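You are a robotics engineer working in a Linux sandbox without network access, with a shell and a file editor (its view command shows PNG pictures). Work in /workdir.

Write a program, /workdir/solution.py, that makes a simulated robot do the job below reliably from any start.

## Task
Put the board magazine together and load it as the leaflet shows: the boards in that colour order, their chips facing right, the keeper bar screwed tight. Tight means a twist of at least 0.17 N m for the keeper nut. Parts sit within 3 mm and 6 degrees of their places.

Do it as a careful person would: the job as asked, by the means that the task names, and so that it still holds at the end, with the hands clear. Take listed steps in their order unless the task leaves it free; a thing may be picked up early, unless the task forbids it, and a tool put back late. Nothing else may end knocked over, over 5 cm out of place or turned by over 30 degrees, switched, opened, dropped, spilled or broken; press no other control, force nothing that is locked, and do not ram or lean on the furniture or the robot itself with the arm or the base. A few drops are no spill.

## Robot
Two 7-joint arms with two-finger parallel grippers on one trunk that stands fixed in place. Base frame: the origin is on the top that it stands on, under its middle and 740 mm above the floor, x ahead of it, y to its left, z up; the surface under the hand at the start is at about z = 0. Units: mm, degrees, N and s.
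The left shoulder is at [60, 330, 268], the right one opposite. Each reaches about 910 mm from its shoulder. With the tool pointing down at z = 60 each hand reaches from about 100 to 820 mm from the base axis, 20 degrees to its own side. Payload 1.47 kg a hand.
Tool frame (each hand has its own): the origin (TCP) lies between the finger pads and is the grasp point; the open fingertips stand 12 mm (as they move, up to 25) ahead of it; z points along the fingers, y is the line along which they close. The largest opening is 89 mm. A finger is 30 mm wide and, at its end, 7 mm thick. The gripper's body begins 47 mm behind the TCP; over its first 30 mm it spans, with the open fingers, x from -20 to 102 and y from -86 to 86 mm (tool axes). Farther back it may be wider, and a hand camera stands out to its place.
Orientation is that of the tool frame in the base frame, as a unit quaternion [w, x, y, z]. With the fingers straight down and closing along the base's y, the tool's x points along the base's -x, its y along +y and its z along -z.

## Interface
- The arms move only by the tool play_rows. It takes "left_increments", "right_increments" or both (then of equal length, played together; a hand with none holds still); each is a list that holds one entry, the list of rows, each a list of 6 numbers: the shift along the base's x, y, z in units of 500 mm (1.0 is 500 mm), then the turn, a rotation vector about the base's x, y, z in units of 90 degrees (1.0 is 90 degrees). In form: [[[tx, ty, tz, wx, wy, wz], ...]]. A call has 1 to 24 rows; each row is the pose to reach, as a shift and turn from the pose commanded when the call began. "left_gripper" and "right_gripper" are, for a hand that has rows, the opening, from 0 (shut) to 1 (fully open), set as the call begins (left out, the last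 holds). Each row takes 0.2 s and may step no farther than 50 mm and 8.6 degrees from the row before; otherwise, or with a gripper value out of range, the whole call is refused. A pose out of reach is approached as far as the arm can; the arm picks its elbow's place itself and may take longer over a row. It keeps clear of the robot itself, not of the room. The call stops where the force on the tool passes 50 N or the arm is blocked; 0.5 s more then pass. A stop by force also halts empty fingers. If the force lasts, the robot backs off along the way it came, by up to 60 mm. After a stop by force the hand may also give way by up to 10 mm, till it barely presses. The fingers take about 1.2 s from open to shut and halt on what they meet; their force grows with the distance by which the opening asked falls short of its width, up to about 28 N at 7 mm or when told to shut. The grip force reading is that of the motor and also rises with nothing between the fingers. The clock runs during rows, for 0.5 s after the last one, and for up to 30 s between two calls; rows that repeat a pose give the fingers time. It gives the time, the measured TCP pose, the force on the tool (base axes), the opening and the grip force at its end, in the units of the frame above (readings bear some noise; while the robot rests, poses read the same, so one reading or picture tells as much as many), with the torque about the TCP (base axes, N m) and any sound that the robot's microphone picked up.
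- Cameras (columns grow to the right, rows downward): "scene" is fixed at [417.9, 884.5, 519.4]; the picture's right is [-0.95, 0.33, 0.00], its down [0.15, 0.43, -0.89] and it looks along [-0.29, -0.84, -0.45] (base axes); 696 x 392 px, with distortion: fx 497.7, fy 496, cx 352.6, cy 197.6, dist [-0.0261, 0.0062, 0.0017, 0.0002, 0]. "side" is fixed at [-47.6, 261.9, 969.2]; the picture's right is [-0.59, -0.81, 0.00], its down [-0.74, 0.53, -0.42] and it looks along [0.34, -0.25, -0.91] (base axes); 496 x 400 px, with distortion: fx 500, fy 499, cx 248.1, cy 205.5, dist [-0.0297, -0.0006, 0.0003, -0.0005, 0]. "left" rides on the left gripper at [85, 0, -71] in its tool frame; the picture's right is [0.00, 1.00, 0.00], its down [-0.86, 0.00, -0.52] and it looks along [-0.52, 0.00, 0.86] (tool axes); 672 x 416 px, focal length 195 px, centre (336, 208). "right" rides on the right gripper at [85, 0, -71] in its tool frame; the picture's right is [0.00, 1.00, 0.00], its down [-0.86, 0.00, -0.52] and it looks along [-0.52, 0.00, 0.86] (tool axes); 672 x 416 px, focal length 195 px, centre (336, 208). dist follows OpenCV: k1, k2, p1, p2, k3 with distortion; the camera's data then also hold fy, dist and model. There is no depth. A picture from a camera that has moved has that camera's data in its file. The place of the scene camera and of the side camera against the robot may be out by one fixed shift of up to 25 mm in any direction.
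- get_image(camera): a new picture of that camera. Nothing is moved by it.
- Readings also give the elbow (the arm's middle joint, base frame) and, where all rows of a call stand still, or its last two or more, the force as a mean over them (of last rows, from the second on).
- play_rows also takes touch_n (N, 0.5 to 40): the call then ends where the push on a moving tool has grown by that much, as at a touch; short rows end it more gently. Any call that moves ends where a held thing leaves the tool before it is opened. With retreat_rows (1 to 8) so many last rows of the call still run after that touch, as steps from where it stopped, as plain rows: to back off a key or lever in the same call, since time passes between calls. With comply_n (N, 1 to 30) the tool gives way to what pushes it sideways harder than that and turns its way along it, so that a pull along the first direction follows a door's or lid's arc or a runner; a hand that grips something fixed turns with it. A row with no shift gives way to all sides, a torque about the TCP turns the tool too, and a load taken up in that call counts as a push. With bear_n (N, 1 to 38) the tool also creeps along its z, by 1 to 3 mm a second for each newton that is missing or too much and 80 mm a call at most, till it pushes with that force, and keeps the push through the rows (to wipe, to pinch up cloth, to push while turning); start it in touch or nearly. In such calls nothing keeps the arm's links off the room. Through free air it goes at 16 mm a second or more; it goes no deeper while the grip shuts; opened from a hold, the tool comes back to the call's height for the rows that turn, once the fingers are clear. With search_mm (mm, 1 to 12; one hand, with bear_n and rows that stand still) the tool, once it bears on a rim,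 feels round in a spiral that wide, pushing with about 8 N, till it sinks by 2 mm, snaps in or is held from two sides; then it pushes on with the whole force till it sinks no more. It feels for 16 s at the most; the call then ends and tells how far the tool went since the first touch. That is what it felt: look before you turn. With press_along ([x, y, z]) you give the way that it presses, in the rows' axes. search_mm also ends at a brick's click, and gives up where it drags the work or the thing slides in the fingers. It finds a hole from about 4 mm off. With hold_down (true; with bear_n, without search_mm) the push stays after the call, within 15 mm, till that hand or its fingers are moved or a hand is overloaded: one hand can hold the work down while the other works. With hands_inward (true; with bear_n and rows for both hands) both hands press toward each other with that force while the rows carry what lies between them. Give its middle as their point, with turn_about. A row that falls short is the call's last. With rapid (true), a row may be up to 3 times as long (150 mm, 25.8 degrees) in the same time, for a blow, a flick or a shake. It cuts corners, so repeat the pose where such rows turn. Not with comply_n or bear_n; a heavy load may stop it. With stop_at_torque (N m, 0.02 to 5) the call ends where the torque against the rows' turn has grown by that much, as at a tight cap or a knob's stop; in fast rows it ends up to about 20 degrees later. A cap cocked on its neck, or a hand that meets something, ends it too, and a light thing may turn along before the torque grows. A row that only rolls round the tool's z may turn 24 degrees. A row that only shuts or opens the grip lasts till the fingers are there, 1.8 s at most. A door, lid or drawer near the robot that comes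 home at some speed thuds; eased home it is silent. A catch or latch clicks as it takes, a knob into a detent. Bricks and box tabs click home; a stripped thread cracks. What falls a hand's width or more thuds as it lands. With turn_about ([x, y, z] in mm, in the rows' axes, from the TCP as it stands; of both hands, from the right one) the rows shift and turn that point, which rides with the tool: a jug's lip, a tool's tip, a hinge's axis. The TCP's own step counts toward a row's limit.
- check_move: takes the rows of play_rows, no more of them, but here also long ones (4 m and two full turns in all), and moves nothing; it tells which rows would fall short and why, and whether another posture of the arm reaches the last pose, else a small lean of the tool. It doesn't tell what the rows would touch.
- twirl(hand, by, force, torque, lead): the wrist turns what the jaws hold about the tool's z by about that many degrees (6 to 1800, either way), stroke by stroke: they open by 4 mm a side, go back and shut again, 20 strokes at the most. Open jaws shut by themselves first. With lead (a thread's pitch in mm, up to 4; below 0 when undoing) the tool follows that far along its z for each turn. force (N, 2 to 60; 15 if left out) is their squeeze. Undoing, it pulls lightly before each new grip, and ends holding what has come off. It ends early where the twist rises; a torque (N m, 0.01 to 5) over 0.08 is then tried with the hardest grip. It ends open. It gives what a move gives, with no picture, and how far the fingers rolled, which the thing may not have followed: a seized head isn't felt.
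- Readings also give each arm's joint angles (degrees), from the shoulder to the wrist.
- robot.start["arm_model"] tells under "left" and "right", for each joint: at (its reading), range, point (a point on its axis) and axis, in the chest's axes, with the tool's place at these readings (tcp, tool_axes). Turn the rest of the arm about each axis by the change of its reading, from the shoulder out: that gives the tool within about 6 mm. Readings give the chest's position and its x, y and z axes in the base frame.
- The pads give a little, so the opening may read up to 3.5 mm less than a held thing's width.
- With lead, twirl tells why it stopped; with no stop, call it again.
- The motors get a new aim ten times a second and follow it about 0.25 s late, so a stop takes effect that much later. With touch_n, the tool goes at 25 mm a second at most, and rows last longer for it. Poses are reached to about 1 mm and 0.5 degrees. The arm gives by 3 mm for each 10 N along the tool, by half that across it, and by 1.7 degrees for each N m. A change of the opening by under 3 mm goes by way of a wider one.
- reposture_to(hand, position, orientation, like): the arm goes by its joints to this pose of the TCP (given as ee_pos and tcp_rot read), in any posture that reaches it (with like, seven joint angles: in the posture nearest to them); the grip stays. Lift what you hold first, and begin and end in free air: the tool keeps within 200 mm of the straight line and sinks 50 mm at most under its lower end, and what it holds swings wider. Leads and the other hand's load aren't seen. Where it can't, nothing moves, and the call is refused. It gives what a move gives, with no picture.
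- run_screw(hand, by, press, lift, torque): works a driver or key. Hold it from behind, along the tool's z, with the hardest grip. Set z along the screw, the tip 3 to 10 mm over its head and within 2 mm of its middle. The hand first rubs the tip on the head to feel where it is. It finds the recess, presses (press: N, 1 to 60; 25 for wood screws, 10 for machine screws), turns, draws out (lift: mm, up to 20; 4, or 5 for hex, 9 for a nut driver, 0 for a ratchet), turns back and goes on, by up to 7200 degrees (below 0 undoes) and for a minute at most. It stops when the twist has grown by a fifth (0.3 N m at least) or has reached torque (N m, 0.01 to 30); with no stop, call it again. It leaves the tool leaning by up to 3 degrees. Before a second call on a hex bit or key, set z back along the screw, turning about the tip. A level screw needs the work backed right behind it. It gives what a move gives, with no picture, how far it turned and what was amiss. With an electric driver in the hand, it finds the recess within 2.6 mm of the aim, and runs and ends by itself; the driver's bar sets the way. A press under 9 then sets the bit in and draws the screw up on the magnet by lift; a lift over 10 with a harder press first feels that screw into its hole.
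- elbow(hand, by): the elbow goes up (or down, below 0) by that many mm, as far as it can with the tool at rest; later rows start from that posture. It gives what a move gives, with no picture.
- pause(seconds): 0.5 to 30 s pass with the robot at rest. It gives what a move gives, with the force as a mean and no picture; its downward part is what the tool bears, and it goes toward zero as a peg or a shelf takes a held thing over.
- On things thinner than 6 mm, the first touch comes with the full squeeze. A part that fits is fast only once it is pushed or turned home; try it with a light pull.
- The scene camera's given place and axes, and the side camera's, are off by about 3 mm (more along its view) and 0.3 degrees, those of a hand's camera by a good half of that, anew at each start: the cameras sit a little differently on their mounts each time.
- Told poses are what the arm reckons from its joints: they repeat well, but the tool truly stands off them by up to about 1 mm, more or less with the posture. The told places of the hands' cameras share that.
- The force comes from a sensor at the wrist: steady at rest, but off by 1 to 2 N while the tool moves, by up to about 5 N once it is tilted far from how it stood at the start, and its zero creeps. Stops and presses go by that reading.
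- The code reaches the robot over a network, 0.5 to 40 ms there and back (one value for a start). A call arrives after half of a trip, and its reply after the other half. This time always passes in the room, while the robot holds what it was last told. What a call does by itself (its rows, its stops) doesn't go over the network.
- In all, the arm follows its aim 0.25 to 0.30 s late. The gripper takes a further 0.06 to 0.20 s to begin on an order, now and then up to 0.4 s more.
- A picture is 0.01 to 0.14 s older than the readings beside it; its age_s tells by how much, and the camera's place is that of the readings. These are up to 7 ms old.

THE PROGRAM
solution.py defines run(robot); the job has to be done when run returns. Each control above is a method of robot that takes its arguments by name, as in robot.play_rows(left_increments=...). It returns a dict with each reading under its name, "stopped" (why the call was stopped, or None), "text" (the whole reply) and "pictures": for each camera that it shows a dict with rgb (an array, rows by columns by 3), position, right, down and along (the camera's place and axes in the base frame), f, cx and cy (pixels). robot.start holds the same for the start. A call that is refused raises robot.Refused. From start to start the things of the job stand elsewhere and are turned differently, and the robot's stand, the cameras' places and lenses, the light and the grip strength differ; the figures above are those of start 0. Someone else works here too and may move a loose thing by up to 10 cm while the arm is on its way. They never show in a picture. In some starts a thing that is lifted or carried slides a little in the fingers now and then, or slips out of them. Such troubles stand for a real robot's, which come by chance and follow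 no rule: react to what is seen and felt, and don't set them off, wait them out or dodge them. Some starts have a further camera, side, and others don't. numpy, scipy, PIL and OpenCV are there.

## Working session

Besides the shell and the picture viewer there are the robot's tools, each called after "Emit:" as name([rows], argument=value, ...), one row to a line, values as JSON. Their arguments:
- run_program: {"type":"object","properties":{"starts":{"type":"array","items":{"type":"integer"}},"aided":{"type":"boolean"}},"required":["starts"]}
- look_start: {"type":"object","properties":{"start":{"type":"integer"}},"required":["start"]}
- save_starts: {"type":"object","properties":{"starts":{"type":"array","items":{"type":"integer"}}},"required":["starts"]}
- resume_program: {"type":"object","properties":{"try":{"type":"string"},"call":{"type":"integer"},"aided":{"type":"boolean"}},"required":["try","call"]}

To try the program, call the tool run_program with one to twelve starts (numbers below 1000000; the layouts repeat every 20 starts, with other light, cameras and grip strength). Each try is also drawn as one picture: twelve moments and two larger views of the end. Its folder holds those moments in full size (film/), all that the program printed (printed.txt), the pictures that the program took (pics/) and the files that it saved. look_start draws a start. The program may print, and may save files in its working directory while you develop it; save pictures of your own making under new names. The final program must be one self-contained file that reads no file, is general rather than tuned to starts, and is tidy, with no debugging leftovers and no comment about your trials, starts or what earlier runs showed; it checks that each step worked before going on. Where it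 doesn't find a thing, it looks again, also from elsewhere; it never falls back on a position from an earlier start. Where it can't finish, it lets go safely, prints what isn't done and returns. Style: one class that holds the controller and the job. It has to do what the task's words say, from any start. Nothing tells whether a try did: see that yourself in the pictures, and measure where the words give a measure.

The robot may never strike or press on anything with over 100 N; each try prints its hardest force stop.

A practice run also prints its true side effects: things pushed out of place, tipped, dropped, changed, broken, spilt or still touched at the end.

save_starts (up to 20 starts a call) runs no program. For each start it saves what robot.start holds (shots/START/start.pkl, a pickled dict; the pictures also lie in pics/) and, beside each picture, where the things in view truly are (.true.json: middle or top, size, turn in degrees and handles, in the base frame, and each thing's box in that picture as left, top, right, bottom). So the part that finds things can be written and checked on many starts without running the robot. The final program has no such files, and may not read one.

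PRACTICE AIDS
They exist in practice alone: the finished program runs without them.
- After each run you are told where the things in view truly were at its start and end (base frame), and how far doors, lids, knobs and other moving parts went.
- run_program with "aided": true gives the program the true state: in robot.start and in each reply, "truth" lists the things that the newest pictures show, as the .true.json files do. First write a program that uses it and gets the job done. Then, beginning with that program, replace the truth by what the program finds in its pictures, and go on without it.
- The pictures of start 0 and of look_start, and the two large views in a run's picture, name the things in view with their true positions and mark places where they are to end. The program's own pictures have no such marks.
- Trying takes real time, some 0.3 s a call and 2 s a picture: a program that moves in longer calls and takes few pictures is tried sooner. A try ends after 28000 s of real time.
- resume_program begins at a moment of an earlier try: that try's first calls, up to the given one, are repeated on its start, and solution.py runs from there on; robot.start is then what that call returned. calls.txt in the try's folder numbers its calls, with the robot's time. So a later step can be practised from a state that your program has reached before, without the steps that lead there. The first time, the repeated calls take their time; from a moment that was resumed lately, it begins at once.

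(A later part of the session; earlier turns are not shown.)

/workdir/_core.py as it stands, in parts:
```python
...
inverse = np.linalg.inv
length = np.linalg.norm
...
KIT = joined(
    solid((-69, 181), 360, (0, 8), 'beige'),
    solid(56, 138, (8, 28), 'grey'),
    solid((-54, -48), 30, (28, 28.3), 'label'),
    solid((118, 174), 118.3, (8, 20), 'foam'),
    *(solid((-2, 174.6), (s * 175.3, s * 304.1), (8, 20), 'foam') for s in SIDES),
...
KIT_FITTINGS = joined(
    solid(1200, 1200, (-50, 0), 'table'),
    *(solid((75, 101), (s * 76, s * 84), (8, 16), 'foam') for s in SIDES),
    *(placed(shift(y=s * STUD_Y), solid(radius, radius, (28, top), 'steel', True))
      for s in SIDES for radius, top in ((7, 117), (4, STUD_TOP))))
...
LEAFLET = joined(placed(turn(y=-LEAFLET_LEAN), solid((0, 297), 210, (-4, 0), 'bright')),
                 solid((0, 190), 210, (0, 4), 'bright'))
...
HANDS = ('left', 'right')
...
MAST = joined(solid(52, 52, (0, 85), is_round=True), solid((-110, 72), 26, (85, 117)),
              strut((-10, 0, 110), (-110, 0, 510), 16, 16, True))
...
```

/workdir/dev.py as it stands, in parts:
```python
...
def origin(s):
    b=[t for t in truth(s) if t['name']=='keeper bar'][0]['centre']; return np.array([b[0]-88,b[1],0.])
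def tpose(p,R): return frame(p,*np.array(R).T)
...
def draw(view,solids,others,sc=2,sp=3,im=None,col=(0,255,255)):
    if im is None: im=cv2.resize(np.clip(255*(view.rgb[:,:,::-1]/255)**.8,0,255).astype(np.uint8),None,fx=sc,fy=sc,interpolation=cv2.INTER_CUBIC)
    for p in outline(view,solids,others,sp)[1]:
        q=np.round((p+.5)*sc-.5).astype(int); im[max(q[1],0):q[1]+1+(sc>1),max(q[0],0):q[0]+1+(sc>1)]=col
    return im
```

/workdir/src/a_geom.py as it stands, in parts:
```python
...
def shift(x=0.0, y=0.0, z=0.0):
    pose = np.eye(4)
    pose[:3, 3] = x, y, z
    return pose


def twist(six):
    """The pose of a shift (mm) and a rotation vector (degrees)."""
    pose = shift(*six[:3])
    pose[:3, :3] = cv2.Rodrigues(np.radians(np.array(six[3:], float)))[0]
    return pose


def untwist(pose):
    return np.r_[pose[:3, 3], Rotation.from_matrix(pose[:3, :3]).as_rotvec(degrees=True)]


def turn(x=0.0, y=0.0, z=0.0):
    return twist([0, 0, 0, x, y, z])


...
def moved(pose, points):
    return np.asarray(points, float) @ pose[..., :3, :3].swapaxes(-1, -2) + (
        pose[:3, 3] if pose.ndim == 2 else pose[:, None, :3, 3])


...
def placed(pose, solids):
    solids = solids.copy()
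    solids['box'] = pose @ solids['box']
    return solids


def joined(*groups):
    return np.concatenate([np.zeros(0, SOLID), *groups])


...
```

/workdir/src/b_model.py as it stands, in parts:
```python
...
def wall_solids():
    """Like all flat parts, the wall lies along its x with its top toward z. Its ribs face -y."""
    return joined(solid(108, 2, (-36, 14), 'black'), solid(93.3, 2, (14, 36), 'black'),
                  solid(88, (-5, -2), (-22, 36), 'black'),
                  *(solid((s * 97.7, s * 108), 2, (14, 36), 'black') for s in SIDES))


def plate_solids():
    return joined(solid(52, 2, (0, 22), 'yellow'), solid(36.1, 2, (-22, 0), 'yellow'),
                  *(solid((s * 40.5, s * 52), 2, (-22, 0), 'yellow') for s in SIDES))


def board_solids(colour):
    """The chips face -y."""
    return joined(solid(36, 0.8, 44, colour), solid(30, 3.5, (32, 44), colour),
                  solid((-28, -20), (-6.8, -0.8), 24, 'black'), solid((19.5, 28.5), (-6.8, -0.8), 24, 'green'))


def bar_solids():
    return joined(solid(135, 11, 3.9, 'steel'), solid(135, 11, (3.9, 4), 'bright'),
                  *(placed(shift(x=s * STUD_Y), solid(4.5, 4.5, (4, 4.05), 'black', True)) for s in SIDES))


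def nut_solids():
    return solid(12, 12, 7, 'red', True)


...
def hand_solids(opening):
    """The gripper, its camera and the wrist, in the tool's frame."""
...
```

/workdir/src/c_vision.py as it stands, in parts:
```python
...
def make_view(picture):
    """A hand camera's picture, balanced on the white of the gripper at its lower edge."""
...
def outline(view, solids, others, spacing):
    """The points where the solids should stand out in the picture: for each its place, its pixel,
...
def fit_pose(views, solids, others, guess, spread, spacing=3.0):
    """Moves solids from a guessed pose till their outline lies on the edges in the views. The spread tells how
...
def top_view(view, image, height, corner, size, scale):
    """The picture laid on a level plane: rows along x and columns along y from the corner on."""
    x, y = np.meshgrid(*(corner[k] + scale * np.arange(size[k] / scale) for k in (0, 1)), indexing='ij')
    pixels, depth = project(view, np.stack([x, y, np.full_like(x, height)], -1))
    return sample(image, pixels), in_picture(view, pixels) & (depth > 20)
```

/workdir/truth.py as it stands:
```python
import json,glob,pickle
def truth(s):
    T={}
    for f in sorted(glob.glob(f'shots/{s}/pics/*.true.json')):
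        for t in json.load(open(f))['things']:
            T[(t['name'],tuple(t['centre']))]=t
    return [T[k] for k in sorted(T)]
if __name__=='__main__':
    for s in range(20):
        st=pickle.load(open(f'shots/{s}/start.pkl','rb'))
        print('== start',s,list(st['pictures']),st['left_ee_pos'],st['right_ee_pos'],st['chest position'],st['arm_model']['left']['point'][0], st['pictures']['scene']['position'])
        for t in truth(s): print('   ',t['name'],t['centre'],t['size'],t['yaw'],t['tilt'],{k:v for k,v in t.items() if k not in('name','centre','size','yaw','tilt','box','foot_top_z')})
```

View /workdir/start0/pics/000_side.png

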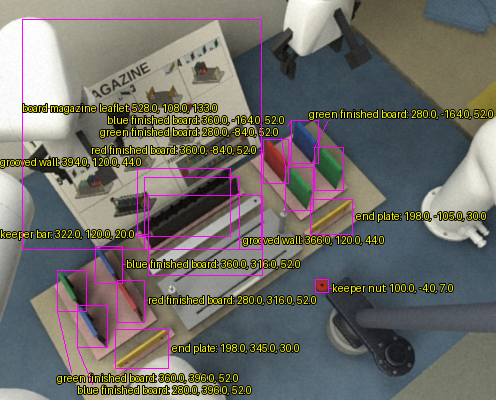

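View /workdir/start0/pics/000_scene.png

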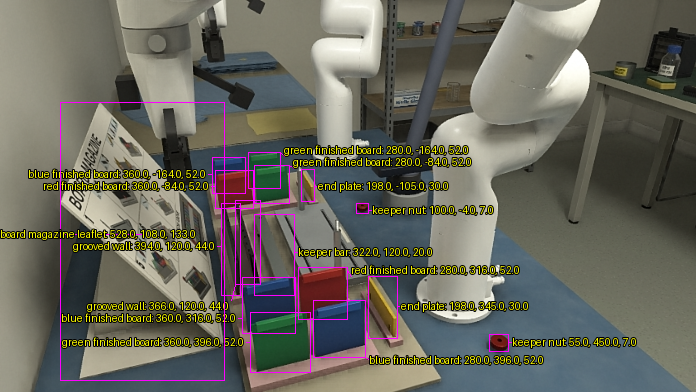

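View /workdir/start0/pics/000_left.png

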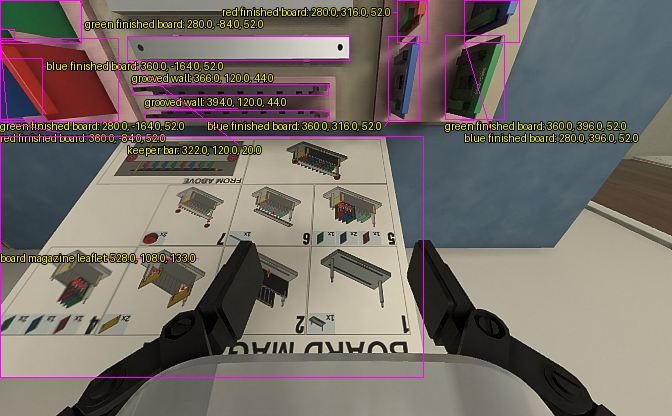

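```bash
cd /workdir && python3 - <<'E'
import pickle
S=pickle.load(open('runs/011_start3/shots.pkl','rb'))
print(list(S))
p=S['board2a'] if 'board2a' in S else list(S.values())[5]
print({k:(v if k not in('rgb','truth') else '') for k,v in p.items()})
T=p['truth']; T=T['things'] if isinstance(T,dict) else T
for t in T[:4]: print(t)
E
cat runs/011_start3/solution.py | sed -n '/^def run/,$p' | head -150; sed -n 1,45p runs/011_start3/log.txt | cut -c1-230
```

```text
['wall-1pre', 'wall-1g', 'wall-1a', 'wall-1b', 'wall1pre', 'wall1g', 'wall1a', 'wall1b', 'plate-1pre', 'plate-1g', 'plate-1a', 'plate-1b', 'plate1pre', 'plate1g', 'plate1a', 'plate1b', 'board0pre', 'board0g', 'board0a', 'board0b', 'board1pre', 'board1g', 'board1a', 'board1b', 'board2pre', 'board2g', 'board2a', 'board2b', 'board3pre', 'board3g', 'board3a', 'board3b', 'board4pre', 'board4g', 'board4a', 'board4b', 'board5pre', 'board5g', 'lost38', 'board6pre', 'board6g', 'board6a', 'board6b', 'board7pre', 'board7g', 'board7a', 'board7b', 'barpre', 'barg', 'bara', 'barb']
{'position': array([148.9,  54.1, 269.4]), 'right': array([5.0e-04, 1.0e+00, 5.4e-03]), 'down': array([ 0.8548, -0.0033,  0.5191]), 'along': array([ 0.5191,  0.0043, -0.8547]), 'f': 195.1, 'cx': 336.0, 'cy': 208.0, 'age_s': 0.083, 'rgb': '', 'tcp': {'left': (array([234.3,  53.8, 198.5]), array([[-9.999920e-01, -7.999936e-06,  3.999968e-03],
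       [ 7.999936e-06,  9.999920e-01,  3.999968e-03],
       [-3.999968e-03,  3.999968e-03, -9.999840e-01]])), 'right': (array([ 300.1, -450.3,  330. ]), array([[-0.99999   , -0.00199198,  0.00400396],
       [-0.00200798,  0.99999   , -0.00399596],
       [-0.00399596, -0.00400396, -0.999984  ]]))}, 'truth': ''}
{'name': 'grooved wall', 'centre': [270.0, 20.0, 50.0], 'size': [216.0, 7.0, 72.0], 'yaw': -90.0, 'tilt': 2, 'foot_top_z': [14.0, 86.0]}
{'name': 'grooved wall', 'centre': [196.0, 20.0, 50.0], 'size': [216.0, 7.0, 72.0], 'yaw': 90.0, 'tilt': 2, 'foot_top_z': [14.0, 86.0]}
{'name': 'green finished board', 'centre': [360.0, 295.0, 52.0], 'size': [72.0, 10.0, 88.0], 'yaw': 0.0, 'tilt': 6, 'foot_top_z': [7.0, 96.0]}
{'name': 'green finished board', 'centre': [280.0, -185.0, 52.0], 'size': [72.0, 10.0, 88.0], 'yaw': 0.0, 'tilt': 6, 'foot_top_z': [7.0, 96.0]}
def run(robot):
    c=Ctl(robot)
    def things(r):
        T=r.get('truth') or []
        return T['things'] if isinstance(T,dict) else T
    bar=[t for t in things(robot.start) if t['name']=='keeper bar'][0]['centre']
    nuts=[t['centre'] for t in things(robot.start) if t['name']=='keeper nut']
    O=np.array([bar[0]-88,bar[1],0.])
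    park={'left':[300,520,330],'right':[300,-450,330]}
    def see(h,name,kind):
        r=robot.get_image(camera=h); p=r['pictures'][h]; p['tcp']={h:c.pose(h) for h in c.cmd}; p['truth']=things(r); c.shots[name]=p
        q,Q=c.pose(h)
        T=sorted([t for t in things(r) if kind in t['name'] and 'kit' not in t['name'] and 'leaf' not in t['name']],key=lambda t:np.linalg.norm(np.array(t['centre'])-q-Q[:,2]*40))
        if T: t=T[0]; log('HELD',name,t['name'],'tool',Q.T@(np.array(t['centre'])-q),'kit',np.array(t['centre'])-O,t['yaw'],t['tilt'],'op',c.last[h+'_opening'])
        else: log('HELD',name,'none')
    def lost(h):
        if c.last[h+'_opening']<1.5:
            log('LOST'); robot.pause(seconds=1); c.go(h,c.pose(h)[0]+[0,0,60]); c.shot(h,f'lost{len(c.shots)}',['board','wall','plate','bar']); return True
    def insert(h,P,R,entry,name,kind):
        c.go(h,P+[0,0,entry+12],R); see(h,name+'a',kind)
        if lost(h): return
        c.go(h,P+[0,0,entry+3],R)
        kw={'press_along':[0,0,-1]} if R[2,2]>-0.999 else {}
        for i in range(3):
            q=c.bear(h,6,min(24,int((c.pose(h)[0][2]-P[2])/2.8)+4),**kw)
            F,Tq=c.F(h)
            log('   left',q-P)
            if q[2]<P[2]+(5 if kind=='bar' else 1.5): break
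            if F[2]<3: continue
            q=c.bear(h,10,2,tag='search',search_mm=3,**kw)
            log('   left',q-P)
        see(h,name+'b',kind)
    def reach(h,poses):
        p0,R0=c.cmd[h]
        rows=[[float(x) for x in list((np.array(P)-p0)/500)+list(Rot.from_matrix(R@R0.T).as_rotvec(degrees=True)/90)] for P,R in poses]
        t=robot.check_move(**{h+'_increments':[rows]})['text']; log(h,t)
        return 'fall short' not in t
    def raise_park(h):
        p=c.pose(h)[0]; c.go(h,[p[0],p[1],max(p[2],230)]); c.go(h,park[h],DOWN)
    try:
        c.go('right',park['right'],DOWN)
        h='left';R=Rz(90)@DOWN
        for s,xh in ((-1,131),(1,161)):
            c.go(h,O+[xh-s,0,150],R,grip=20/88.8)
            c.go(h,O+[xh-s,0,97]); see(h,f'wall{s}pre','wall')
            c.rel(h,[s,0,0],grip=11/88.8,hold=2)
            c.rel(h,[0,0,-17],touch_n=5,hold=1)
            c.grip(h,0); g=c.pose(h)[0]; see(h,f'wall{s}g','wall')
            c.rel(h,[0,0,60],step=20)
            if lost(h): continue
            c.go(h,O+[s*36.8,0,140])
            insert(h,np.array([O[0]+s*36.8,g[1],g[2]+6]),R,14,f'wall{s}','wall')
            c.grip(h,16)
            c.go(h,c.pose(h)[0]+[0,0,70])
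        raise_park(h)
        for s in (-1,1):
            d=-14.5*s; done=False
            for tilt in (0,10,20):
                for h in ('right','left'):
                    sg=1 if h=='right' else -1
                    Rt=Rx(sg*tilt)@Rz(-90*sg)@DOWN
                    G=O+[-36,s*225+d,42]-24.5*Rt[:,2]
                    if reach(h,[(G+[0,0,150],Rt),(G,Rt)]): done=True;break
                if done: break
            c.go(h,G+[0,0,150],Rt,grip=16/88.8)
            c.go(h,G+[0,0,20],Rt); see(h,f'plate{s}pre','plate')
            c.move(h,G,touch_n=5,hold=1)
            c.grip(h,0); g=c.pose(h)[0]; see(h,f'plate{s}g','plate')
            c.rel(h,[0,0,40],step=20)
            c.go(h,G+[0,0,150],Rt)
            if not lost(h):
                Q=Rz(90*sg); R=Q@Rt
                P=O+[0,s*95.5,34]+Q@(g-O-[-36,s*225,0])
                c.go(h,[P[0],P[1],215],R)
                insert(h,P,R,44,f'plate{s}','plate')
                c.grip(h,12)
            raise_park(h)
        src=[(46,200,'green'),(126,200,'green'),(46,280,'blue'),(126,280,'red'),(46,-200,'green'),(126,-200,'blue'),(46,-280,'blue'),(126,-280,'red')]
        for i,(x,y,col) in enumerate(src):
            h='left' if y>0 else 'right'
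            if i==4: raise_park('left')
            c.go(h,O+[x,y,200],DOWN,grip=26/88.8)
            c.go(h,O+[x,y,135],DOWN); see(h,f'board{i}pre','board')
            c.move(h,O+[x,y,109],touch_n=5,hold=1)
            c.grip(h,0); g=c.pose(h)[0]; see(h,f'board{i}g','board')
            c.rel(h,[0,0,30],step=20)
            c.go(h,O+[x,y,235],DOWN)
            if lost(h): continue
            P=np.array([g[0]-x,O[1]+77-22*i,g[2]+20])
            c.go(h,[P[0],P[1],235],DOWN)
            insert(h,P,DOWN,58,f'board{i}','board')
            c.grip(h,13)
            c.go(h,c.pose(h)[0]+[0,0,70])
        raise_park('right')
        h='left';Rt=Ry(15)@Rz(90)@DOWN; z=Rt[:,2]
        G=O+[88,0,20]-21*z
        c.go(h,G-190*z,Rt,grip=27/88.8)
        c.go(h,G-25*z,Rt); see(h,'barpre','bar')
        c.move(h,G,Rt,touch_n=5,hold=1)
        c.grip(h,0); see(h,'barg','bar')
        c.go(h,G-140*z,Rt)
        if not lost(h):
            P=O+[0,0,121]-21*z
            c.go(h,P+[0,0,45],Rt)
            insert(h,P,Rt,20,'bar','bar')
            c.grip(h,30)
        raise_park(h)
    finally:
        pickle.dump(c.shots,open('shots.pkl','wb'))
1.8 r  [ 299.1 -449.8  330.3] e[-0.9  0.2  0.3] r[ 0.23 -0.23  0.11] F [-0.3, 0.2, -0.3] T [-0.05, -0.03, 0.0] op 88.9 J [54, -70, -38, 131, -38, 109, -156] 
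5.0 l  [365.1  19.9 150.1] e[-0.9 -0.1  0.1] r[ 0.    0.   -0.16] F [0.2, 0.1, -0.1] T [-0.02, 0.04, 0.0] op 20.5 J [32, 0, 13, 131, 0, 49, -45] 
6.1 l  [365.6  20.   97.6] e[-0.4  0.   0.6] r[ 0.    0.   -0.28] F [-0.1, 0.0, 1.5] T [0.04, -0.02, 0.02] op 20.5 J [32, 5, 13, 134, -1, 40, -43] 
HELD wall-1pre grooved wall tool [-0.  -0.4 53.6] kit [132.   0.  44.] 90.0 3 op 20.5
7.7 l  [365.   19.9  96.7] e[ 0.08 -0.1  -0.42] r[0.   0.   0.42] F [0.0, -0.5, -0.3] T [0.08, 0.02, -0.01] op 11.2 J [32, 5, 13, 134, -1, 40, -42] 
9.1 l  [364.8  19.2  80. ] e[-0.12 -0.8  -0.12] r[0.   0.   0.26] F [0.3, 0.0, -0.2] T [-0.01, 0.04, 0.0] op 11.2 J [32, 7, 13, 135, -2, 37, -42] 
10.3 l grip [364.9  19.3  80.1]  F [-1.6, -0.4, 1.1] T [0.15, 0.09, -0.02] op 7.3 J [32, 7, 13, 135, -2, 37, -42] 
HELD wall-1g grooved wall tool [-0.7 -0.2 36.1] kit [131.   0.  44.] 90.0 1 op 7.3
11.5 l  [364.8  20.1 139.9] e[-0.12  0.1  -0.22] r[0.   0.   0.18] F [-0.1, 0.0, -1.3] T [0.0, -0.02, -0.01] op 7.3 J [31, 0, 13, 132, 0, 47, -44] 
13.1 l  [197.1  20.3 140.1] e[-0.1  0.3  0.1] r[0.   0.16 0.18] F [0.1, 0.1, -0.9] T [-0.02, 0.01, 0.0] op 7.3 J [42, -19, 23, 150, 10, 47, -32] 
14.0 l  [197.2  19.1 111.7] e[ 0.  -0.2 -0.4] r[0.   0.   0.08] F [0.0, 0.1, -1.0] T [-0.01, 0.0, 0.0] op 7.3 J [42, -15, 24, 152, 9, 41, -31] 
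HELD wall-1a grooved wall tool [-0.9  0.2 35.7] kit [-37.   0.  76.] 90.0 0 op 7.3
15.1 l  [196.7  19.3 102.9] e[-0.5  0.  -0.2] r[0.   0.   0.08] F [-0.1, 0.1, -1.0] T [-0.02, -0.01, 0.01] op 7.3 J [42, -14, 25, 153, 9, 39, -30] 
17.6 l bear [197.6  19.   85.9]  F [-1.6, 3.3, 8.1] T [0.17, 0.08, -0.03] op 7.3 J [41, -10, 25, 153, 7, 36, -29] 
   left [ 0.4 -0.3 -0.2]
HELD wall-1b grooved wall tool [-0.85  0.55 35.9 ] kit [-37.   0.  50.] 90.0 0 op 7.3
19.7 l grip [197.6  19.   85.9]  F [0.0, 0.5, -0.1] T [-0.07, 0.01, 0.01] op 15.6 J [41, -10, 25, 153, 7, 36, -29] 
20.8 l  [197.3  19.1 152.9] e[-0.3  0.1 -3. ] r[-0.41 -0.08  0.  ] F [0.0, 0.0, 0.0] T [0.01, 0.01, 0.0] op 15.6 J [42, -21, 23, 149, 10, 50, -32] 
22.6 l  [394.4  19.9 149.8] e[ 0.4 -0.1 -0.2] r[-0.08  0.08  0.16] F [-0.1, 0.1, -0.8] T [-0.02, -0.01, 0.01] op 19.6 J [30, 3, 12, 127, 0, 50, -46] 
23.8 l  [393.4  19.5  96.9] e[-0.6 -0.5 -0.1] r[-0.12 -0.04 -0.08] F [0.3, 0.1, -0.3] T [-0.01, 0.04, 0.0] op 19.6 J [30, 8, 12, 130, -2, 41, -45] 
HELD wall1pre grooved wall tool [-0.65  0.4  52.9 ] kit [159.   0.  44.] -90.0 7 op 19.6
25.4 l  [394.2  19.9  96.8] e[-0.6   0.07 -0.17] r[-0.08 -0.03 -0.05] F [0.2, -0.1, -0.5] T [0.02, 0.03, 0.0] op 10.8 J [30, 8, 12, 130, -2, 41, -45] 
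26.8 l  [394.3  20.6  79.8] e[-0.5   0.77 -0.17] r[ 0.08  0.14 -0.05] F [-0.1, 0.1, 0.0] T [-0.01, 0.0, 0.01] op 10.8 J [30, 10, 12, 130, -3, 38, -44] 
28.0 l grip [395.   19.6  80. ]  F [1.3, 0.3, 0.2] T [-0.05, -0.15, -0.03] op 7.3 J [30, 11, 12, 130, -3, 38, -44] 
HELD wall1g grooved wall tool [-0.45  0.05 36.  ] kit [161.   0.  44.] -90.0 1 op 7.3
29.2 l  [394.5  20.  139.9] e[-0.3   0.17 -0.07] r[0.08 0.14 0.11] F [0.3, -0.1, -1.2] T [0.02, 0.05, 0.0] op 7.3 J [29, 4, 13, 127, -1, 48, -46] 
30.6 l  [270.9  20.  139.8] e[ 0.1  0.  -0.2] r[ 0.08  0.14 -0.05] F [0.3, -0.1, -0.6] T [0.02, 0.05, 0.0] op 7.3 J [35, -11, 19, 144, 5, 46, -38] 
31.5 l  [270.9  20.2 112.7] e[0.1 0.6 0.7] r[-0.08  0.08  0.16] F [-0.1, 0.0, -0.8] T [0.01, -0.01, -0.01] op 7.3 J [35, -7, 20, 146, 4, 41, -37] 
HELD wall1a grooved wall tool [-0.86 -0.16 42.7 ] kit [37.  1. 70.] -90.0 0 op 7.3
32.5 l  [270.2  19.8 103.2] e[-0.6  0.2  0.2] r[-0.16  0.   -0.08] F [0.3, 0.1, -0.9] T [0.0, -0.09, -0.05] op 7.3 J [35, -6, 20, 146, 3, 39, -36] 
35.1 l bear [270.9  19.3  92.5]  F [-1.9, 1.9, 5.3] T [-0.01, 0.04, -0.08] op 7.3 J [35, -4, 20, 147, 3, 37, -36] 
   left [ 0.1 -0.3  6.5]
50.4 l search [269.5  21.   91.2]  F [-0.6, -0.7, -0.2] T [0.01, 0.08, 0.07] op 7.3 J [35, -6, 20, 149, 4, 33, -37] {'stopped': 'stopped in row 2 (left hand): it sank and bears again, or is held from two sides; the commanded pose 
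   left [-1.3  1.4  5.2]
52.0 l bear [269.8  20.9  91.1]  F [-2.0, 1.6, 4.9] T [0.07, 0.16, 0.07] op 7.3 J [35, -6, 20, 149, 4, 33, -37] 
   left [-1.   1.3  5.1]
68.8 l search [269.8  22.1  89.6]  F [-5.5, -6.7, 6.5] T [0.01, 0.38, -0.14] op 7.7 J [35, -7, 20, 151, 6, 30, -39] {'the left tool went since the first touch': [0.2, 1.1, -1.5]}
   left [-1.   2.5  3.6]
70.3 l bear [270.   22.1  89.6]  F [-6.0, -6.6, 6.6] T [0.02, 0.33, -0.14] op 7.7 J [35, -7, 20, 151, 6, 30, -39] 
   left [-0.8  2.5  3.6]
82.6 l search [267.2  21.4  88.3]  F [-0.7, 0.1, 0.2] T [-0.09, 0.24, -0.04] op 7.3 J [35, -7, 21, 152, 3, 29, -35] {'stopped': 'stopped in row 2 (left hand): it sank and bears again, or is held from two sides; the commanded pose 
   left [-3.6  1.8  2.3]
HELD wall1b grooved wall tool [-0.99 -0.19 38.41] kit [36.  0. 50.] -90.0 2 op 7.3
83.6 l grip [267.1  21.4  88.2]  F [-0.2, 0.2, 0.2] T [-0.02, -0.02, 0.0] op 16.1 J [35, -7, 21, 152, 2, 29, -34] 
84.8 l  [267.2  21.2 158.6] e[ 0.1 -0.2  0.4] r[ 0.08 -0.57 -0.06] F [-0.2, 0.6, -0.2] T [-0.09, -0.03, 0.0] op 16.1 J [36, -18, 19, 148, 6, 43, -38] 
```

```bash
cd /workdir && cat >> dev.py <<'E'
def from_truth(t,O):
    n=t['name']; c=np.array(t['centre'])-O
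    if 'wall' in n:
        T=shift(*c)@turn(z=t['yaw'])@shift(y=1.5); return T,wall_solids()
    if 'plate' in n: return shift(*c)@turn(z=90),plate_solids()
    if 'finished board' in n:
        T=shift(*c)@turn(z=t['yaw'])@turn(x=4 if t['tilt']>=4 else 0)@shift(y=1.65); return T,board_solids(n.split()[0])
    if n=='keeper bar': return shift(*c)@turn(z=90),bar_solids()
    if n=='keeper nut': return shift(*c),nut_solids()
def crop_montage(ims,cols):
    while len(ims)%cols: ims.append(ims[0]*0)
    return np.vstack([np.hstack(ims[i:i+cols]) for i in range(0,len(ims),cols)])
E
cat > t2.py <<'E'
from dev import *
ims=[]
for s in (1,2,3,4):
    S=pickle.load(open(f'runs/011_start{s}/shots.pkl','rb')); O=origin(s); K=shift(*O)
    for k,p in S.items():
        if not k.endswith('a'): continue
        v=make_view(p); v.pose=inverse(K)@v.told
        h=min(HANDS,key=lambda h:length(p['tcp'][h][0]-p['position']))
        tool=inverse(K)@tpose(*p['tcp'][h])
        ps=[(t,from_truth(t,O)) for t in p['truth']]; ps=[x for x in ps if x[1]]
        kind=k[:3]
        c=[x for x in ps if kind in x[0]['name']]
        if not c: continue
        me=min(c,key=lambda x:length(x[1][0][:3,3]-moved(tool,(0,0,35))))
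        if length(me[1][0][:3,3]-moved(tool,(0,0,35)))>30: continue
        op={'wal':7,'pla':4,'boa':7,'bar':23}[kind]
        v.robot=placed(tool,hand_solids(op))
        others=joined(*(placed(*x[1]) for x in ps if x is not me))
        t=time.time()
        T,q=fit_pose([v],KIT,joined(KIT_FITTINGS,others,placed(*me[1])),np.eye(4),[2,2,2,.2,.2,.3],4)
        v.pose=inverse(T)@v.pose; v.robot=placed(inverse(T),v.robot)
        rng=np.random.default_rng(len(ims))
        G=me[1][0]@twist(rng.normal(size=6)*[2,.4,3,.3,2,.3])
        P,q2=fit_pose([v],me[1][1],joined(KIT,KIT_FITTINGS,others),G,[3,1,5,.6,3,.6],2)
        print(s,k,'kit',round(q,2),untwist(T),'part',round(q2,2),len(outline(v,placed(P,me[1][1]),joined(KIT,others),2)[0]),untwist(inverse(me[1][0])@P))
        if s==2 and k in('wall1a','plate1a','board2a','bara'):
            im=draw(v,KIT,joined(KIT_FITTINGS,others,placed(P,me[1][1])),sc=2,sp=4)
            im=draw(v,placed(P,me[1][1]),joined(KIT,KIT_FITTINGS,others),sc=2,sp=2,im=im,col=(255,0,255))
            ims.append(im[:600,270:1074])
cv2.imwrite('v/a.png',crop_montage(ims,2))
E
python3 t2.py
```

```text
1 wall-1a kit 0.99 [-0.77  0.03  0.88 -0.07  0.01  0.06] part 0.78 114 [-0.27  0.29  1.33  0.15 -0.5  -0.09]
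1 wall1a kit 0.96 [-0.72 -0.44  0.82 -0.05 -0.11  0.11] part 0.81 113 [-0.48  0.3   3.06  0.04  0.61  0.  ]
1 plate-1a kit 0.81 [ 1.21 -0.87 -0.49 -0.11  0.16 -0.08] part 0.04 153 [ 5.57 -0.44  6.26  0.06  0.93  0.22]
1 plate1a kit 0.77 [ 0.28 -0.83  0.03 -0.24  0.   -0.06] part 0.07 182 [-2.08  0.17  2.63  0.33 -4.06  0.05]
1 board0a kit 0.88 [-0.48  0.37  0.27 -0.05 -0.15  0.07] part 0.92 135 [ 0.4  -0.11 -0.19 -0.77 -0.13 -0.01]
1 board1a kit 0.92 [-0.74  0.29  0.35 -0.08 -0.01  0.04] part 0.91 140 [-0.22  0.16 -0.35  0.46  0.18 -0.03]
1 board2a kit 0.88 [-0.21  0.03  0.64 -0.07 -0.06  0.07] part 0.94 140 [-0.29  0.41  0.46 -0.13 -0.48 -0.16]
1 board3a kit 0.87 [-0.16  0.28  0.34 -0.05 -0.02  0.04] part 0.81 159 [-0.37 -0.09 -0.8  -0.04  1.   -0.2 ]
1 board4a kit 0.85 [ 1.02 -0.84 -0.55 -0.18  0.01 -0.06] part 0.61 112 [ 0.05 -0.21 -1.18  1.27 -0.64  0.15]
1 board5a kit 0.83 [ 1.41 -0.88 -0.45 -0.17 -0.01 -0.07] part 0.64 139 [-2.59  0.18  0.24 -0.31  0.15  0.04]
1 board6a kit 0.86 [ 1.34 -0.75 -0.44 -0.14  0.02 -0.06] part 0.4 122 [-1.55 -0.04 -0.43  1.34 -0.34 -0.22]
1 bara kit 0.87 [ 0.21 -0.38  0.85 -0.05  0.13  0.11] part 0.94 175 [ 0.28  1.17  0.22 -0.05  0.    0.08]
2 wall-1a kit 0.99 [ 0.51  2.11 -0.   -0.07 -0.05  0.08] part 0.95 105 [-0.51  0.47  1.6   0.29 -0.66  0.24]
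2 wall1a kit 0.95 [ 0.65  2.23 -0.64 -0.09 -0.19  0.1 ] part 0.82 152 [ 3.45 -0.01 -1.41  0.48 -2.47 -0.08]
2 plate-1a kit 0.86 [-0.7  -0.11  0.29  0.02  0.21 -0.  ] part 0.14 155 [ 5.76 -0.1   8.66 -0.35 -0.01  0.14]
2 plate1a kit 0.77 [-1.69 -0.    0.46 -0.06  0.01 -0.05] part 0.07 178 [-2.28 -0.16  6.78 -0.28 -0.58  0.08]
2 board0a kit 0.83 [ 1.43  0.18 -0.79 -0.1  -0.    0.08] part 0.67 139 [-0.44 -0.07 -0.48 -0.71 -0.07  0.38]
2 board1a kit 0.9 [ 1.56 -0.   -0.26 -0.09 -0.07  0.1 ] part 0.7 117 [-0.54 -0.34 -0.79  0.43  0.71  0.02]
2 board2a kit 0.88 [ 1.42  0.29 -0.33 -0.06  0.05  0.11] part 0.89 140 [ 0.19 -0.14 -0.76 -1.24 -0.2   0.66]
2 board3a kit 0.91 [ 1.41  0.32 -0.33 -0.09  0.01  0.11] part 0.83 121 [ 0.58 -0.37 -1.08  0.53 -0.55  0.02]
2 board4a kit 0.9 [-1.11  0.09  0.35 -0.03  0.2  -0.04] part 0.88 150 [ 2.17 -1.31 -1.99  0.61 -2.25 -0.36]
2 board5a kit 0.91 [-0.79 -0.04  0.41 -0.    0.18 -0.05] part 0.91 139 [-1.55  0.09  0.02  0.28  0.52  0.06]
2 board6a kit 0.84 [-1.28  0.44  0.36 -0.01  0.16 -0.01] part 0.73 120 [ 0.27 -0.82 -0.74  1.31 -0.73 -0.33]
2 board7a kit 0.86 [-1.45 -0.21  0.31 -0.01  0.11 -0.07] part 0.78 121 [ 0.71 -0.21 -0.71  0.8  -0.98 -0.16]
2 bara kit 0.92 [ 0.5   2.68  0.24 -0.1   0.03  0.07] part 0.91 166 [ 4.07 -0.21  1.27 -0.22  0.99  0.62]
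3 wall-1a kit 1.0 [ 1.58  0.32  1.96  0.04 -0.22 -0.02] part 0.82 107 [-0.18 -0.26  5.22  0.38 -3.38  0.02]
3 wall1a kit 0.96 [ 1.68  0.61  1.79 -0.05 -0.17 -0.06] part 0.74 177 [ 0.76  0.31 -2.72  0.52 -3.63  0.18]
3 plate-1a kit 0.81 [1.19 1.6  2.49 0.22 0.11 0.05] part 0.16 155 [-4.02 -0.01  7.24  0.04 -0.16  0.24]
3 plate1a kit 0.88 [ 1.57  1.54  2.39  0.09 -0.11  0.06] part 0.07 178 [-3.05 -0.19  3.    0.18  3.01  0.26]
3 board0a kit 0.85 [ 0.18 -1.29  1.2  -0.23 -0.15 -0.01] part 0.77 145 [-0.81 -0.03  0.54 -0.62 -0.59  0.19]
3 board1a kit 0.85 [ 0.32 -1.71  1.15 -0.22 -0.06 -0.01] part 0.73 117 [-0.72 -0.86 -0.01  0.53  0.41  0.16]
3 board2a kit 0.84 [-0.12 -1.54  1.31 -0.22 -0.11 -0.05] part 0.59 124 [-0.59  0.2  -0.19 -0.3  -0.35  0.04]
3 board3a kit 0.86 [ 0.33 -1.56  0.96 -0.2  -0.05  0.  ] part 0.8 91 [ 0.8  -0.07 -0.99  0.6  -0.47  0.42]
3 board4a kit 0.89 [ 1.77  1.87  2.4   0.14 -0.07  0.03] part 0.81 117 [-1.02 -0.53  0.03  1.22 -0.71  0.38]
3 board6a kit 0.87 [ 2.22  1.46  2.49  0.17 -0.09  0.05] part 0.74 119 [-1.38  0.19  0.12  1.47  0.08  0.11]
3 board7a kit 0.85 [ 2.18  1.2   2.34  0.18 -0.1   0.06] part 0.77 116 [ 0.15 -0.01  0.43  0.89 -2.5   0.19]
3 bara kit 0.93 [2.95 0.07 1.93 0.07 0.01 0.07] part 0.89 162 [-1.09  0.76  1.71  0.11  2.41  1.22]
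4 wall-1a kit 0.97 [-0.83 -1.58 -0.3  -0.06 -0.07 -0.09] part 0.92 115 [-0.2   0.84  2.53  0.5  -1.33 -0.25]
4 wall1a kit 0.96 [-1.05 -1.65 -0.44 -0.01 -0.1  -0.05] part 0.69 117 [-0.29  0.16  1.19  0.14 -0.91 -0.21]
4 board0a kit 0.85 [-2.02 -0.51 -0.44 -0.17 -0.06 -0.07] part 0.92 147 [-0.53 -0.4   0.58  0.04 -0.76  0.23]
4 board1a kit 0.93 [-1.9  -0.83 -0.49 -0.15 -0.05 -0.08] part 0.94 129 [-1.18 -0.    0.55  0.23  0.16  0.2 ]
4 board2a kit 0.93 [-1.89 -0.91 -0.53 -0.18 -0.03 -0.08] part 0.54 123 [-0.3   0.51  0.02 -0.76 -0.55 -0.05]
4 board3a kit 0.87 [-2.1  -0.49 -0.41 -0.12 -0.07 -0.13] part 0.61 156 [-1.63 -0.51  1.26  0.37 -3.26  0.29]
4 board4a kit 0.78 [ 0.1  -0.6   3.55 -0.31 -0.2   0.03] part 0.54 143 [-0.21 -0.43 -1.22  0.54 -0.77  0.17]
4 board5a kit 0.77 [ 0.11 -0.72  3.36 -0.31 -0.2   0.05] part 0.54 133 [-1.25  0.03  0.77  0.44 -3.03 -0.4 ]
4 board6a kit 0.79 [ 0.12 -0.69  3.35 -0.3  -0.13  0.04] part 0.55 121 [-0.05  0.03 -0.04 -0.34 -0.9   0.59]
4 board7a kit 0.7 [ 0.21 -0.43  2.97 -0.3  -0.2   0.02] part 0.62 153 [-0.4   0.53  1.83  0.36 -1.67  0.01]
4 bara kit 0.96 [-1.41 -1.12  0.06 -0.12  0.02 -0.14] part 0.88 182 [-1.03 -0.19 -0.01  0.18 -0.1   0.03]
```

View /workdir/v/a.png

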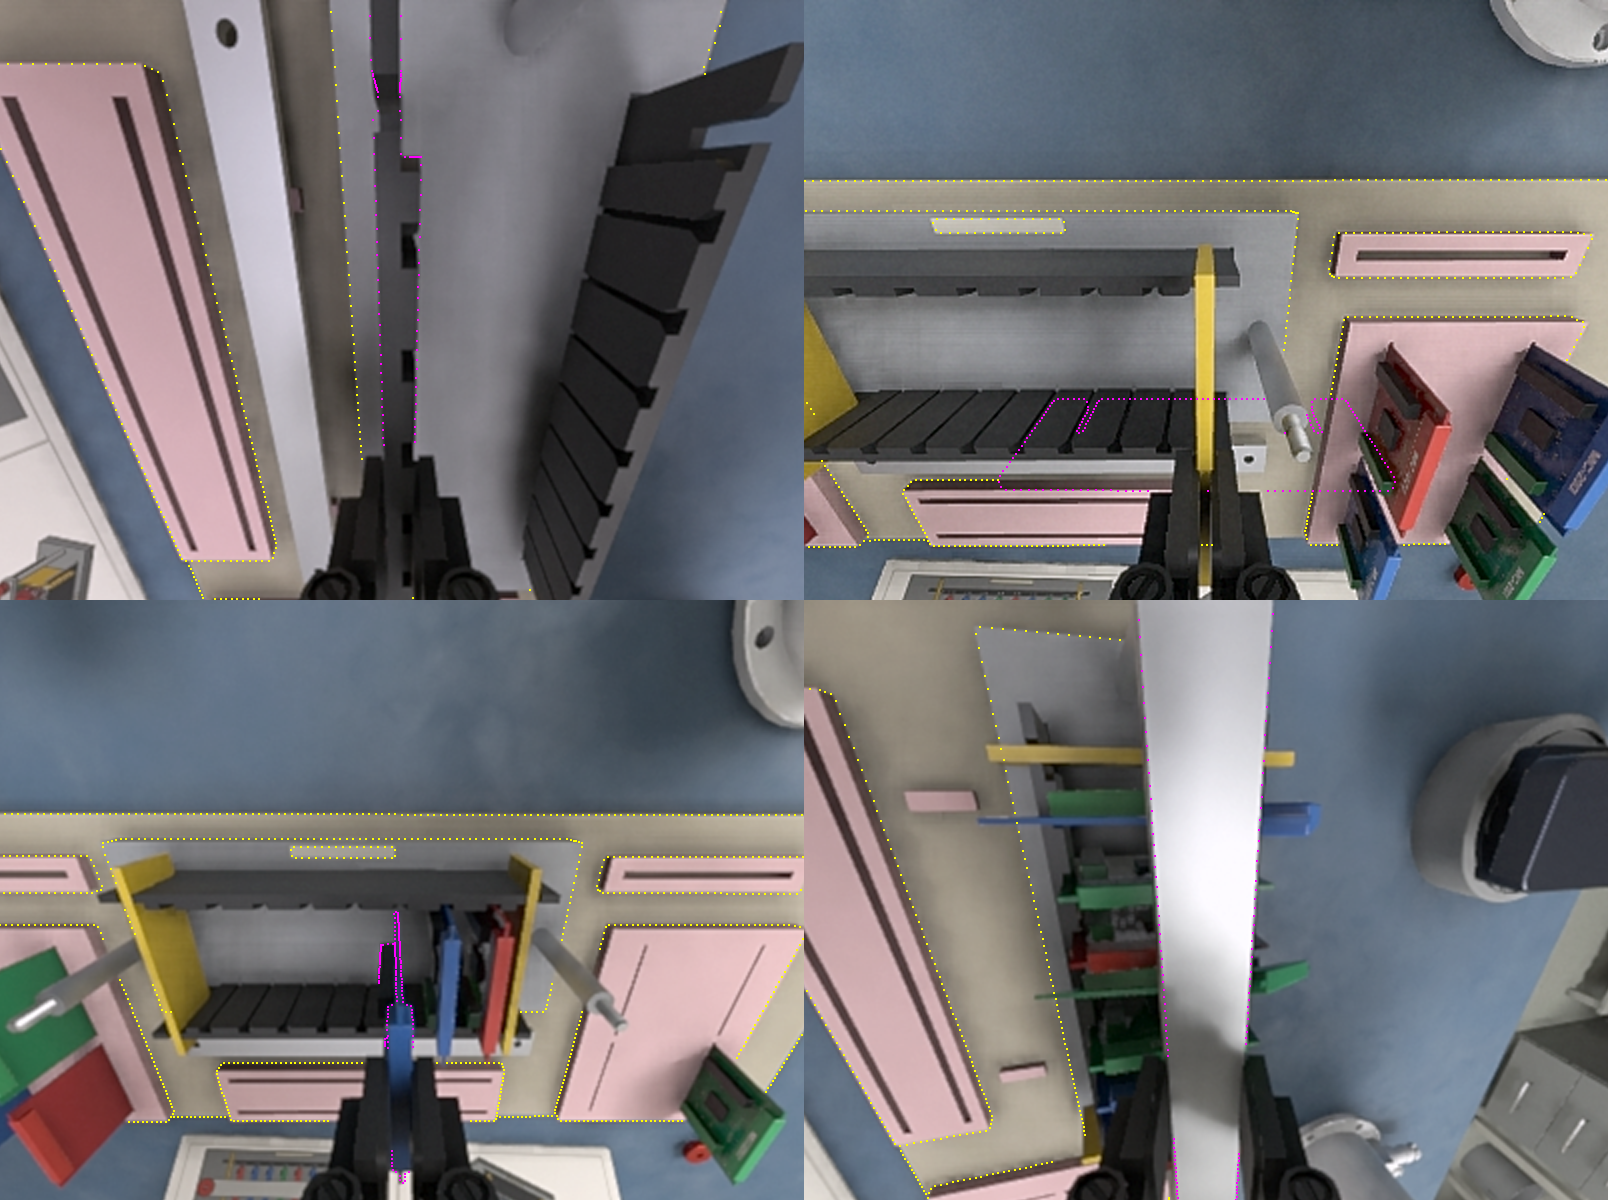

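```bash
cd /workdir && sed -i "s/if 'plate' in n: return shift(\*c)@turn(z=90),plate_solids()/if 'plate' in n: return shift(*c)@turn(z=t['yaw']),plate_solids()/" dev.py && python3 - <<'E'
import pickle,glob
for f in sorted(glob.glob('runs/0*_start0/shots.pkl')):
    S=pickle.load(open(f,'rb')); print(f,[(k,[int(x) for x in p['position']]) for k,p in S.items()][:14])
from truth import truth
for s in range(20):
    print(s,[(t['centre'],t['size'],t['yaw'],t['tilt']) for t in truth(s) if 'leaf' in t['name']], [t['name'] for t in truth(s) if not any(w in t['name'] for w in('board','wall','plate','keeper'))])
E
```

```text
runs/002_start0/shots.pkl [('leafhi0', [331, 230, 284]), ('leafhi1', [332, 111, 283]), ('leafhi2', [332, 0, 284]), ('leaflo0', [313, 1, 214]), ('leaflo1', [313, 109, 214]), ('leaflo2', [312, 230, 213]), ('a', [294, 120, 290]), ('b', [294, 120, 201]), ('c', [214, 120, 250]), ('d', [154, 120, 251])]
runs/003_start0/shots.pkl [('y0', [243, 120, 321]), ('y0b', [244, 120, 240]), ('slotnear', [204, 120, 131]), ('ym90', [269, 145, 271]), ('wallsA', [355, 200, 207]), ('wallsB', [357, 202, 209]), ('yp90', [268, 95, 270]), ('wallsC', [364, 36, 180]), ('wallopen', [366, 35, 168]), ('wallshut', [367, 35, 166]), ('wallheld', [364, 34, 290]), ('wallheld2', [214, 119, 291]), ('wallside', [299, -242, 290]), ('wallside2', [298, -163, 280])]
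runs/004_start0/shots.pkl [('ep0', [198, -20, 231]), ('ep1', [198, -19, 133]), ('ep2', [197, -19, 133]), ('ep3', [198, -20, 271]), ('epside', [298, 279, 271]), ('epside2', [298, 239, 230]), ('b0', [195, -83, 202]), ('b1', [195, -84, 182]), ('b2', [195, -84, 181]), ('b3', [194, -83, 321]), ('bside', [298, 240, 230]), ('bside2', [298, 279, 271]), ('bside3', [299, 239, 231])]
runs/005_start0/shots.pkl [('w-1a', [364, 36, 200]), ('w-1b', [196, 35, 175]), ('w-1c', [197, 34, 169]), ('w-1d', [196, 35, 226]), ('w1a', [395, 36, 201]), ('w1b', [270, 36, 176]), ('w1c', [271, 36, 169]), ('w1d', [270, 36, 226]), ('walls', [227, 121, 198]), ('walls2', [232, 181, 198])]
runs/006_start0/shots.pkl [('e', [198, 36, 179])]
runs/007_start0/shots.pkl [('wall_-1a', [195, 35, 183]), ('wall_-1b', [198, 32, 153]), ('w-1d', [197, 33, 211]), ('wall_1a', [269, 34, 183]), ('wall_1b', [267, 35, 156]), ('w1d', [266, 35, 213]), ('pl-1', [199, 5, 286]), ('plate_-1a', [124, 24, 221]), ('plate_-1b', [128, 12, 185]), ('p-1d', [126, 9, 291]), ('pl1', [197, 405, 287]), ('plate_1a', [172, 216, 222]), ('plate_1b', [174, 221, 183]), ('p1d', [174, 219, 289])]
runs/008_start0/shots.pkl [('s0', [232, 36, 291]), ('s1', [232, 76, 251]), ('s2', [232, 159, 251]), ('s3', [233, -87, 251]), ('s4', [232, -133, 241]), ('s5', [321, -63, 241]), ('b0', [373, 37, 214]), ('b1', [346, 36, 112]), ('b2', [347, 36, 116]), ('b3', [353, 36, 136]), ('b4', [233, 37, 256]), ('r0', [234, -119, 370]), ('b5', [233, 36, 235]), ('r1', [234, -119, 370])]
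runs/009_start0/shots.pkl [('b0', [373, 35, 215]), ('b1', [344, 36, 108]), ('b2', [344, 36, 109]), ('b3', [352, 36, 138]), ('b4', [257, 35, 254]), ('r0', [234, -138, 312]), ('b5', [257, 36, 232]), ('r1', [234, -138, 312]), ('b60', [256, 36, 212]), ('r20', [234, -138, 312]), ('b7', [256, 36, 261]), ('r3', [234, -138, 312])]
runs/010_start0/shots.pkl [('n0', [204, -109, 240]), ('n1', [182, -85, 116]), ('n2', [175, -77, 77]), ('n3', [205, -109, 242]), ('n4', [309, -75, 219]), ('r0', [234, -197, 280]), ('n5', [309, -76, 208]), ('r1', [234, -197, 280]), ('n6', [309, -76, 208]), ('r2', [234, -197, 280]), ('n7', [309, -75, 235]), ('r3', [234, -277, 300]), ('t0', [172, 59, 227]), ('rt0', [234, -277, 300])]
runs/012_start0/shots.pkl [('own0', [274, -79, 180]), ('own1', [244, -59, 372]), ('plain', [329, 81, 325]), ('edge', [329, 130, 326]), ('g7', [329, 130, 415]), ('obl', [329, 101, 325]), ('chips', [329, 80, 325]), ('gside', [329, 131, 415]), ('gside2', [329, 131, 505]), ('dn', [329, 80, 149]), ('dn2', [329, 25, 150]), ('sc', [417, 884, 519]), ('dn3', [329, 25, 149]), ('dn4', [329, 25, 149])]
0 [([528.0, 108.0, 133.0], [420.0, 193.0, 265.0], -90.0, 0)] []
1 [([539.0, 98.0, 133.0], [420.0, 193.0, 265.0], -87.0, 0)] []
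2 [([550.0, 98.0, 133.0], [420.0, 193.0, 265.0], -93.0, 0)] []
3 [([564.0, 51.0, 133.0], [420.0, 193.0, 265.0], -89.0, 0)] []
4 [([542.0, 133.0, 133.0], [420.0, 193.0, 265.0], -94.0, 0)] []
5 [] ['magazine base']
6 [] []
7 [([551.0, 133.0, 133.0], [420.0, 193.0, 265.0], -93.0, 0)] []
8 [([552.0, 83.0, 133.0], [420.0, 193.0, 265.0], -88.0, 0)] []
9 [([543.0, 64.0, 133.0], [420.0, 193.0, 265.0], -94.0, 0)] []
10 [([558.0, 191.0, 133.0], [420.0, 193.0, 265.0], -92.0, 0)] []
11 [] ['magazine base']
12 [([553.0, 48.0, 133.0], [420.0, 193.0, 265.0], -90.0, 0)] []
13 [([555.0, 61.0, 133.0], [420.0, 193.0, 265.0], -87.0, 0)] []
14 [([540.0, 69.0, 133.0], [420.0, 193.0, 265.0], -89.0, 0)] []
15 [([546.0, 130.0, 133.0], [420.0, 193.0, 265.0], -87.0, 0)] []
16 [] []
17 [] ['magazine base']
18 [([556.0, 155.0, 133.0], [420.0, 193.0, 265.0], -87.0, 0)] []
19 [([550.0, 85.0, 133.0], [420.0, 193.0, 265.0], -90.0, 0)] []
```

```bash
cd /workdir && cat > t3.py <<'E'
from dev import *
S=pickle.load(open('runs/002_start0/shots.pkl','rb'))
L=shift(528-96.5,108,4)
ims=[]
for k in ('leafhi1','leaflo1','a'):
    v=make_view(S[k]); v.pose=v.told; v.robot=MAST[:0]
    sheet=L@turn(y=-60)
    v.pose=inverse(sheet)@v.told
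    im,ok=top_view(v,v.rgb,0,(-20,-230),(200 if k!='a' else 340,460),0.4)
    ims.append(np.clip(im[::-1,::-1,::-1],0,255).astype(np.uint8))
cv2.imwrite('v/a.png',np.vstack(ims[1:]))
v=make_view(S['a']); v.pose=v.told; v.robot=MAST[:0]
cv2.imwrite('v/b.png',draw(v,placed(L,LEAFLET),KIT_FITTINGS[:1]))
E
python3 t3.py
```

```text
(no output)
```

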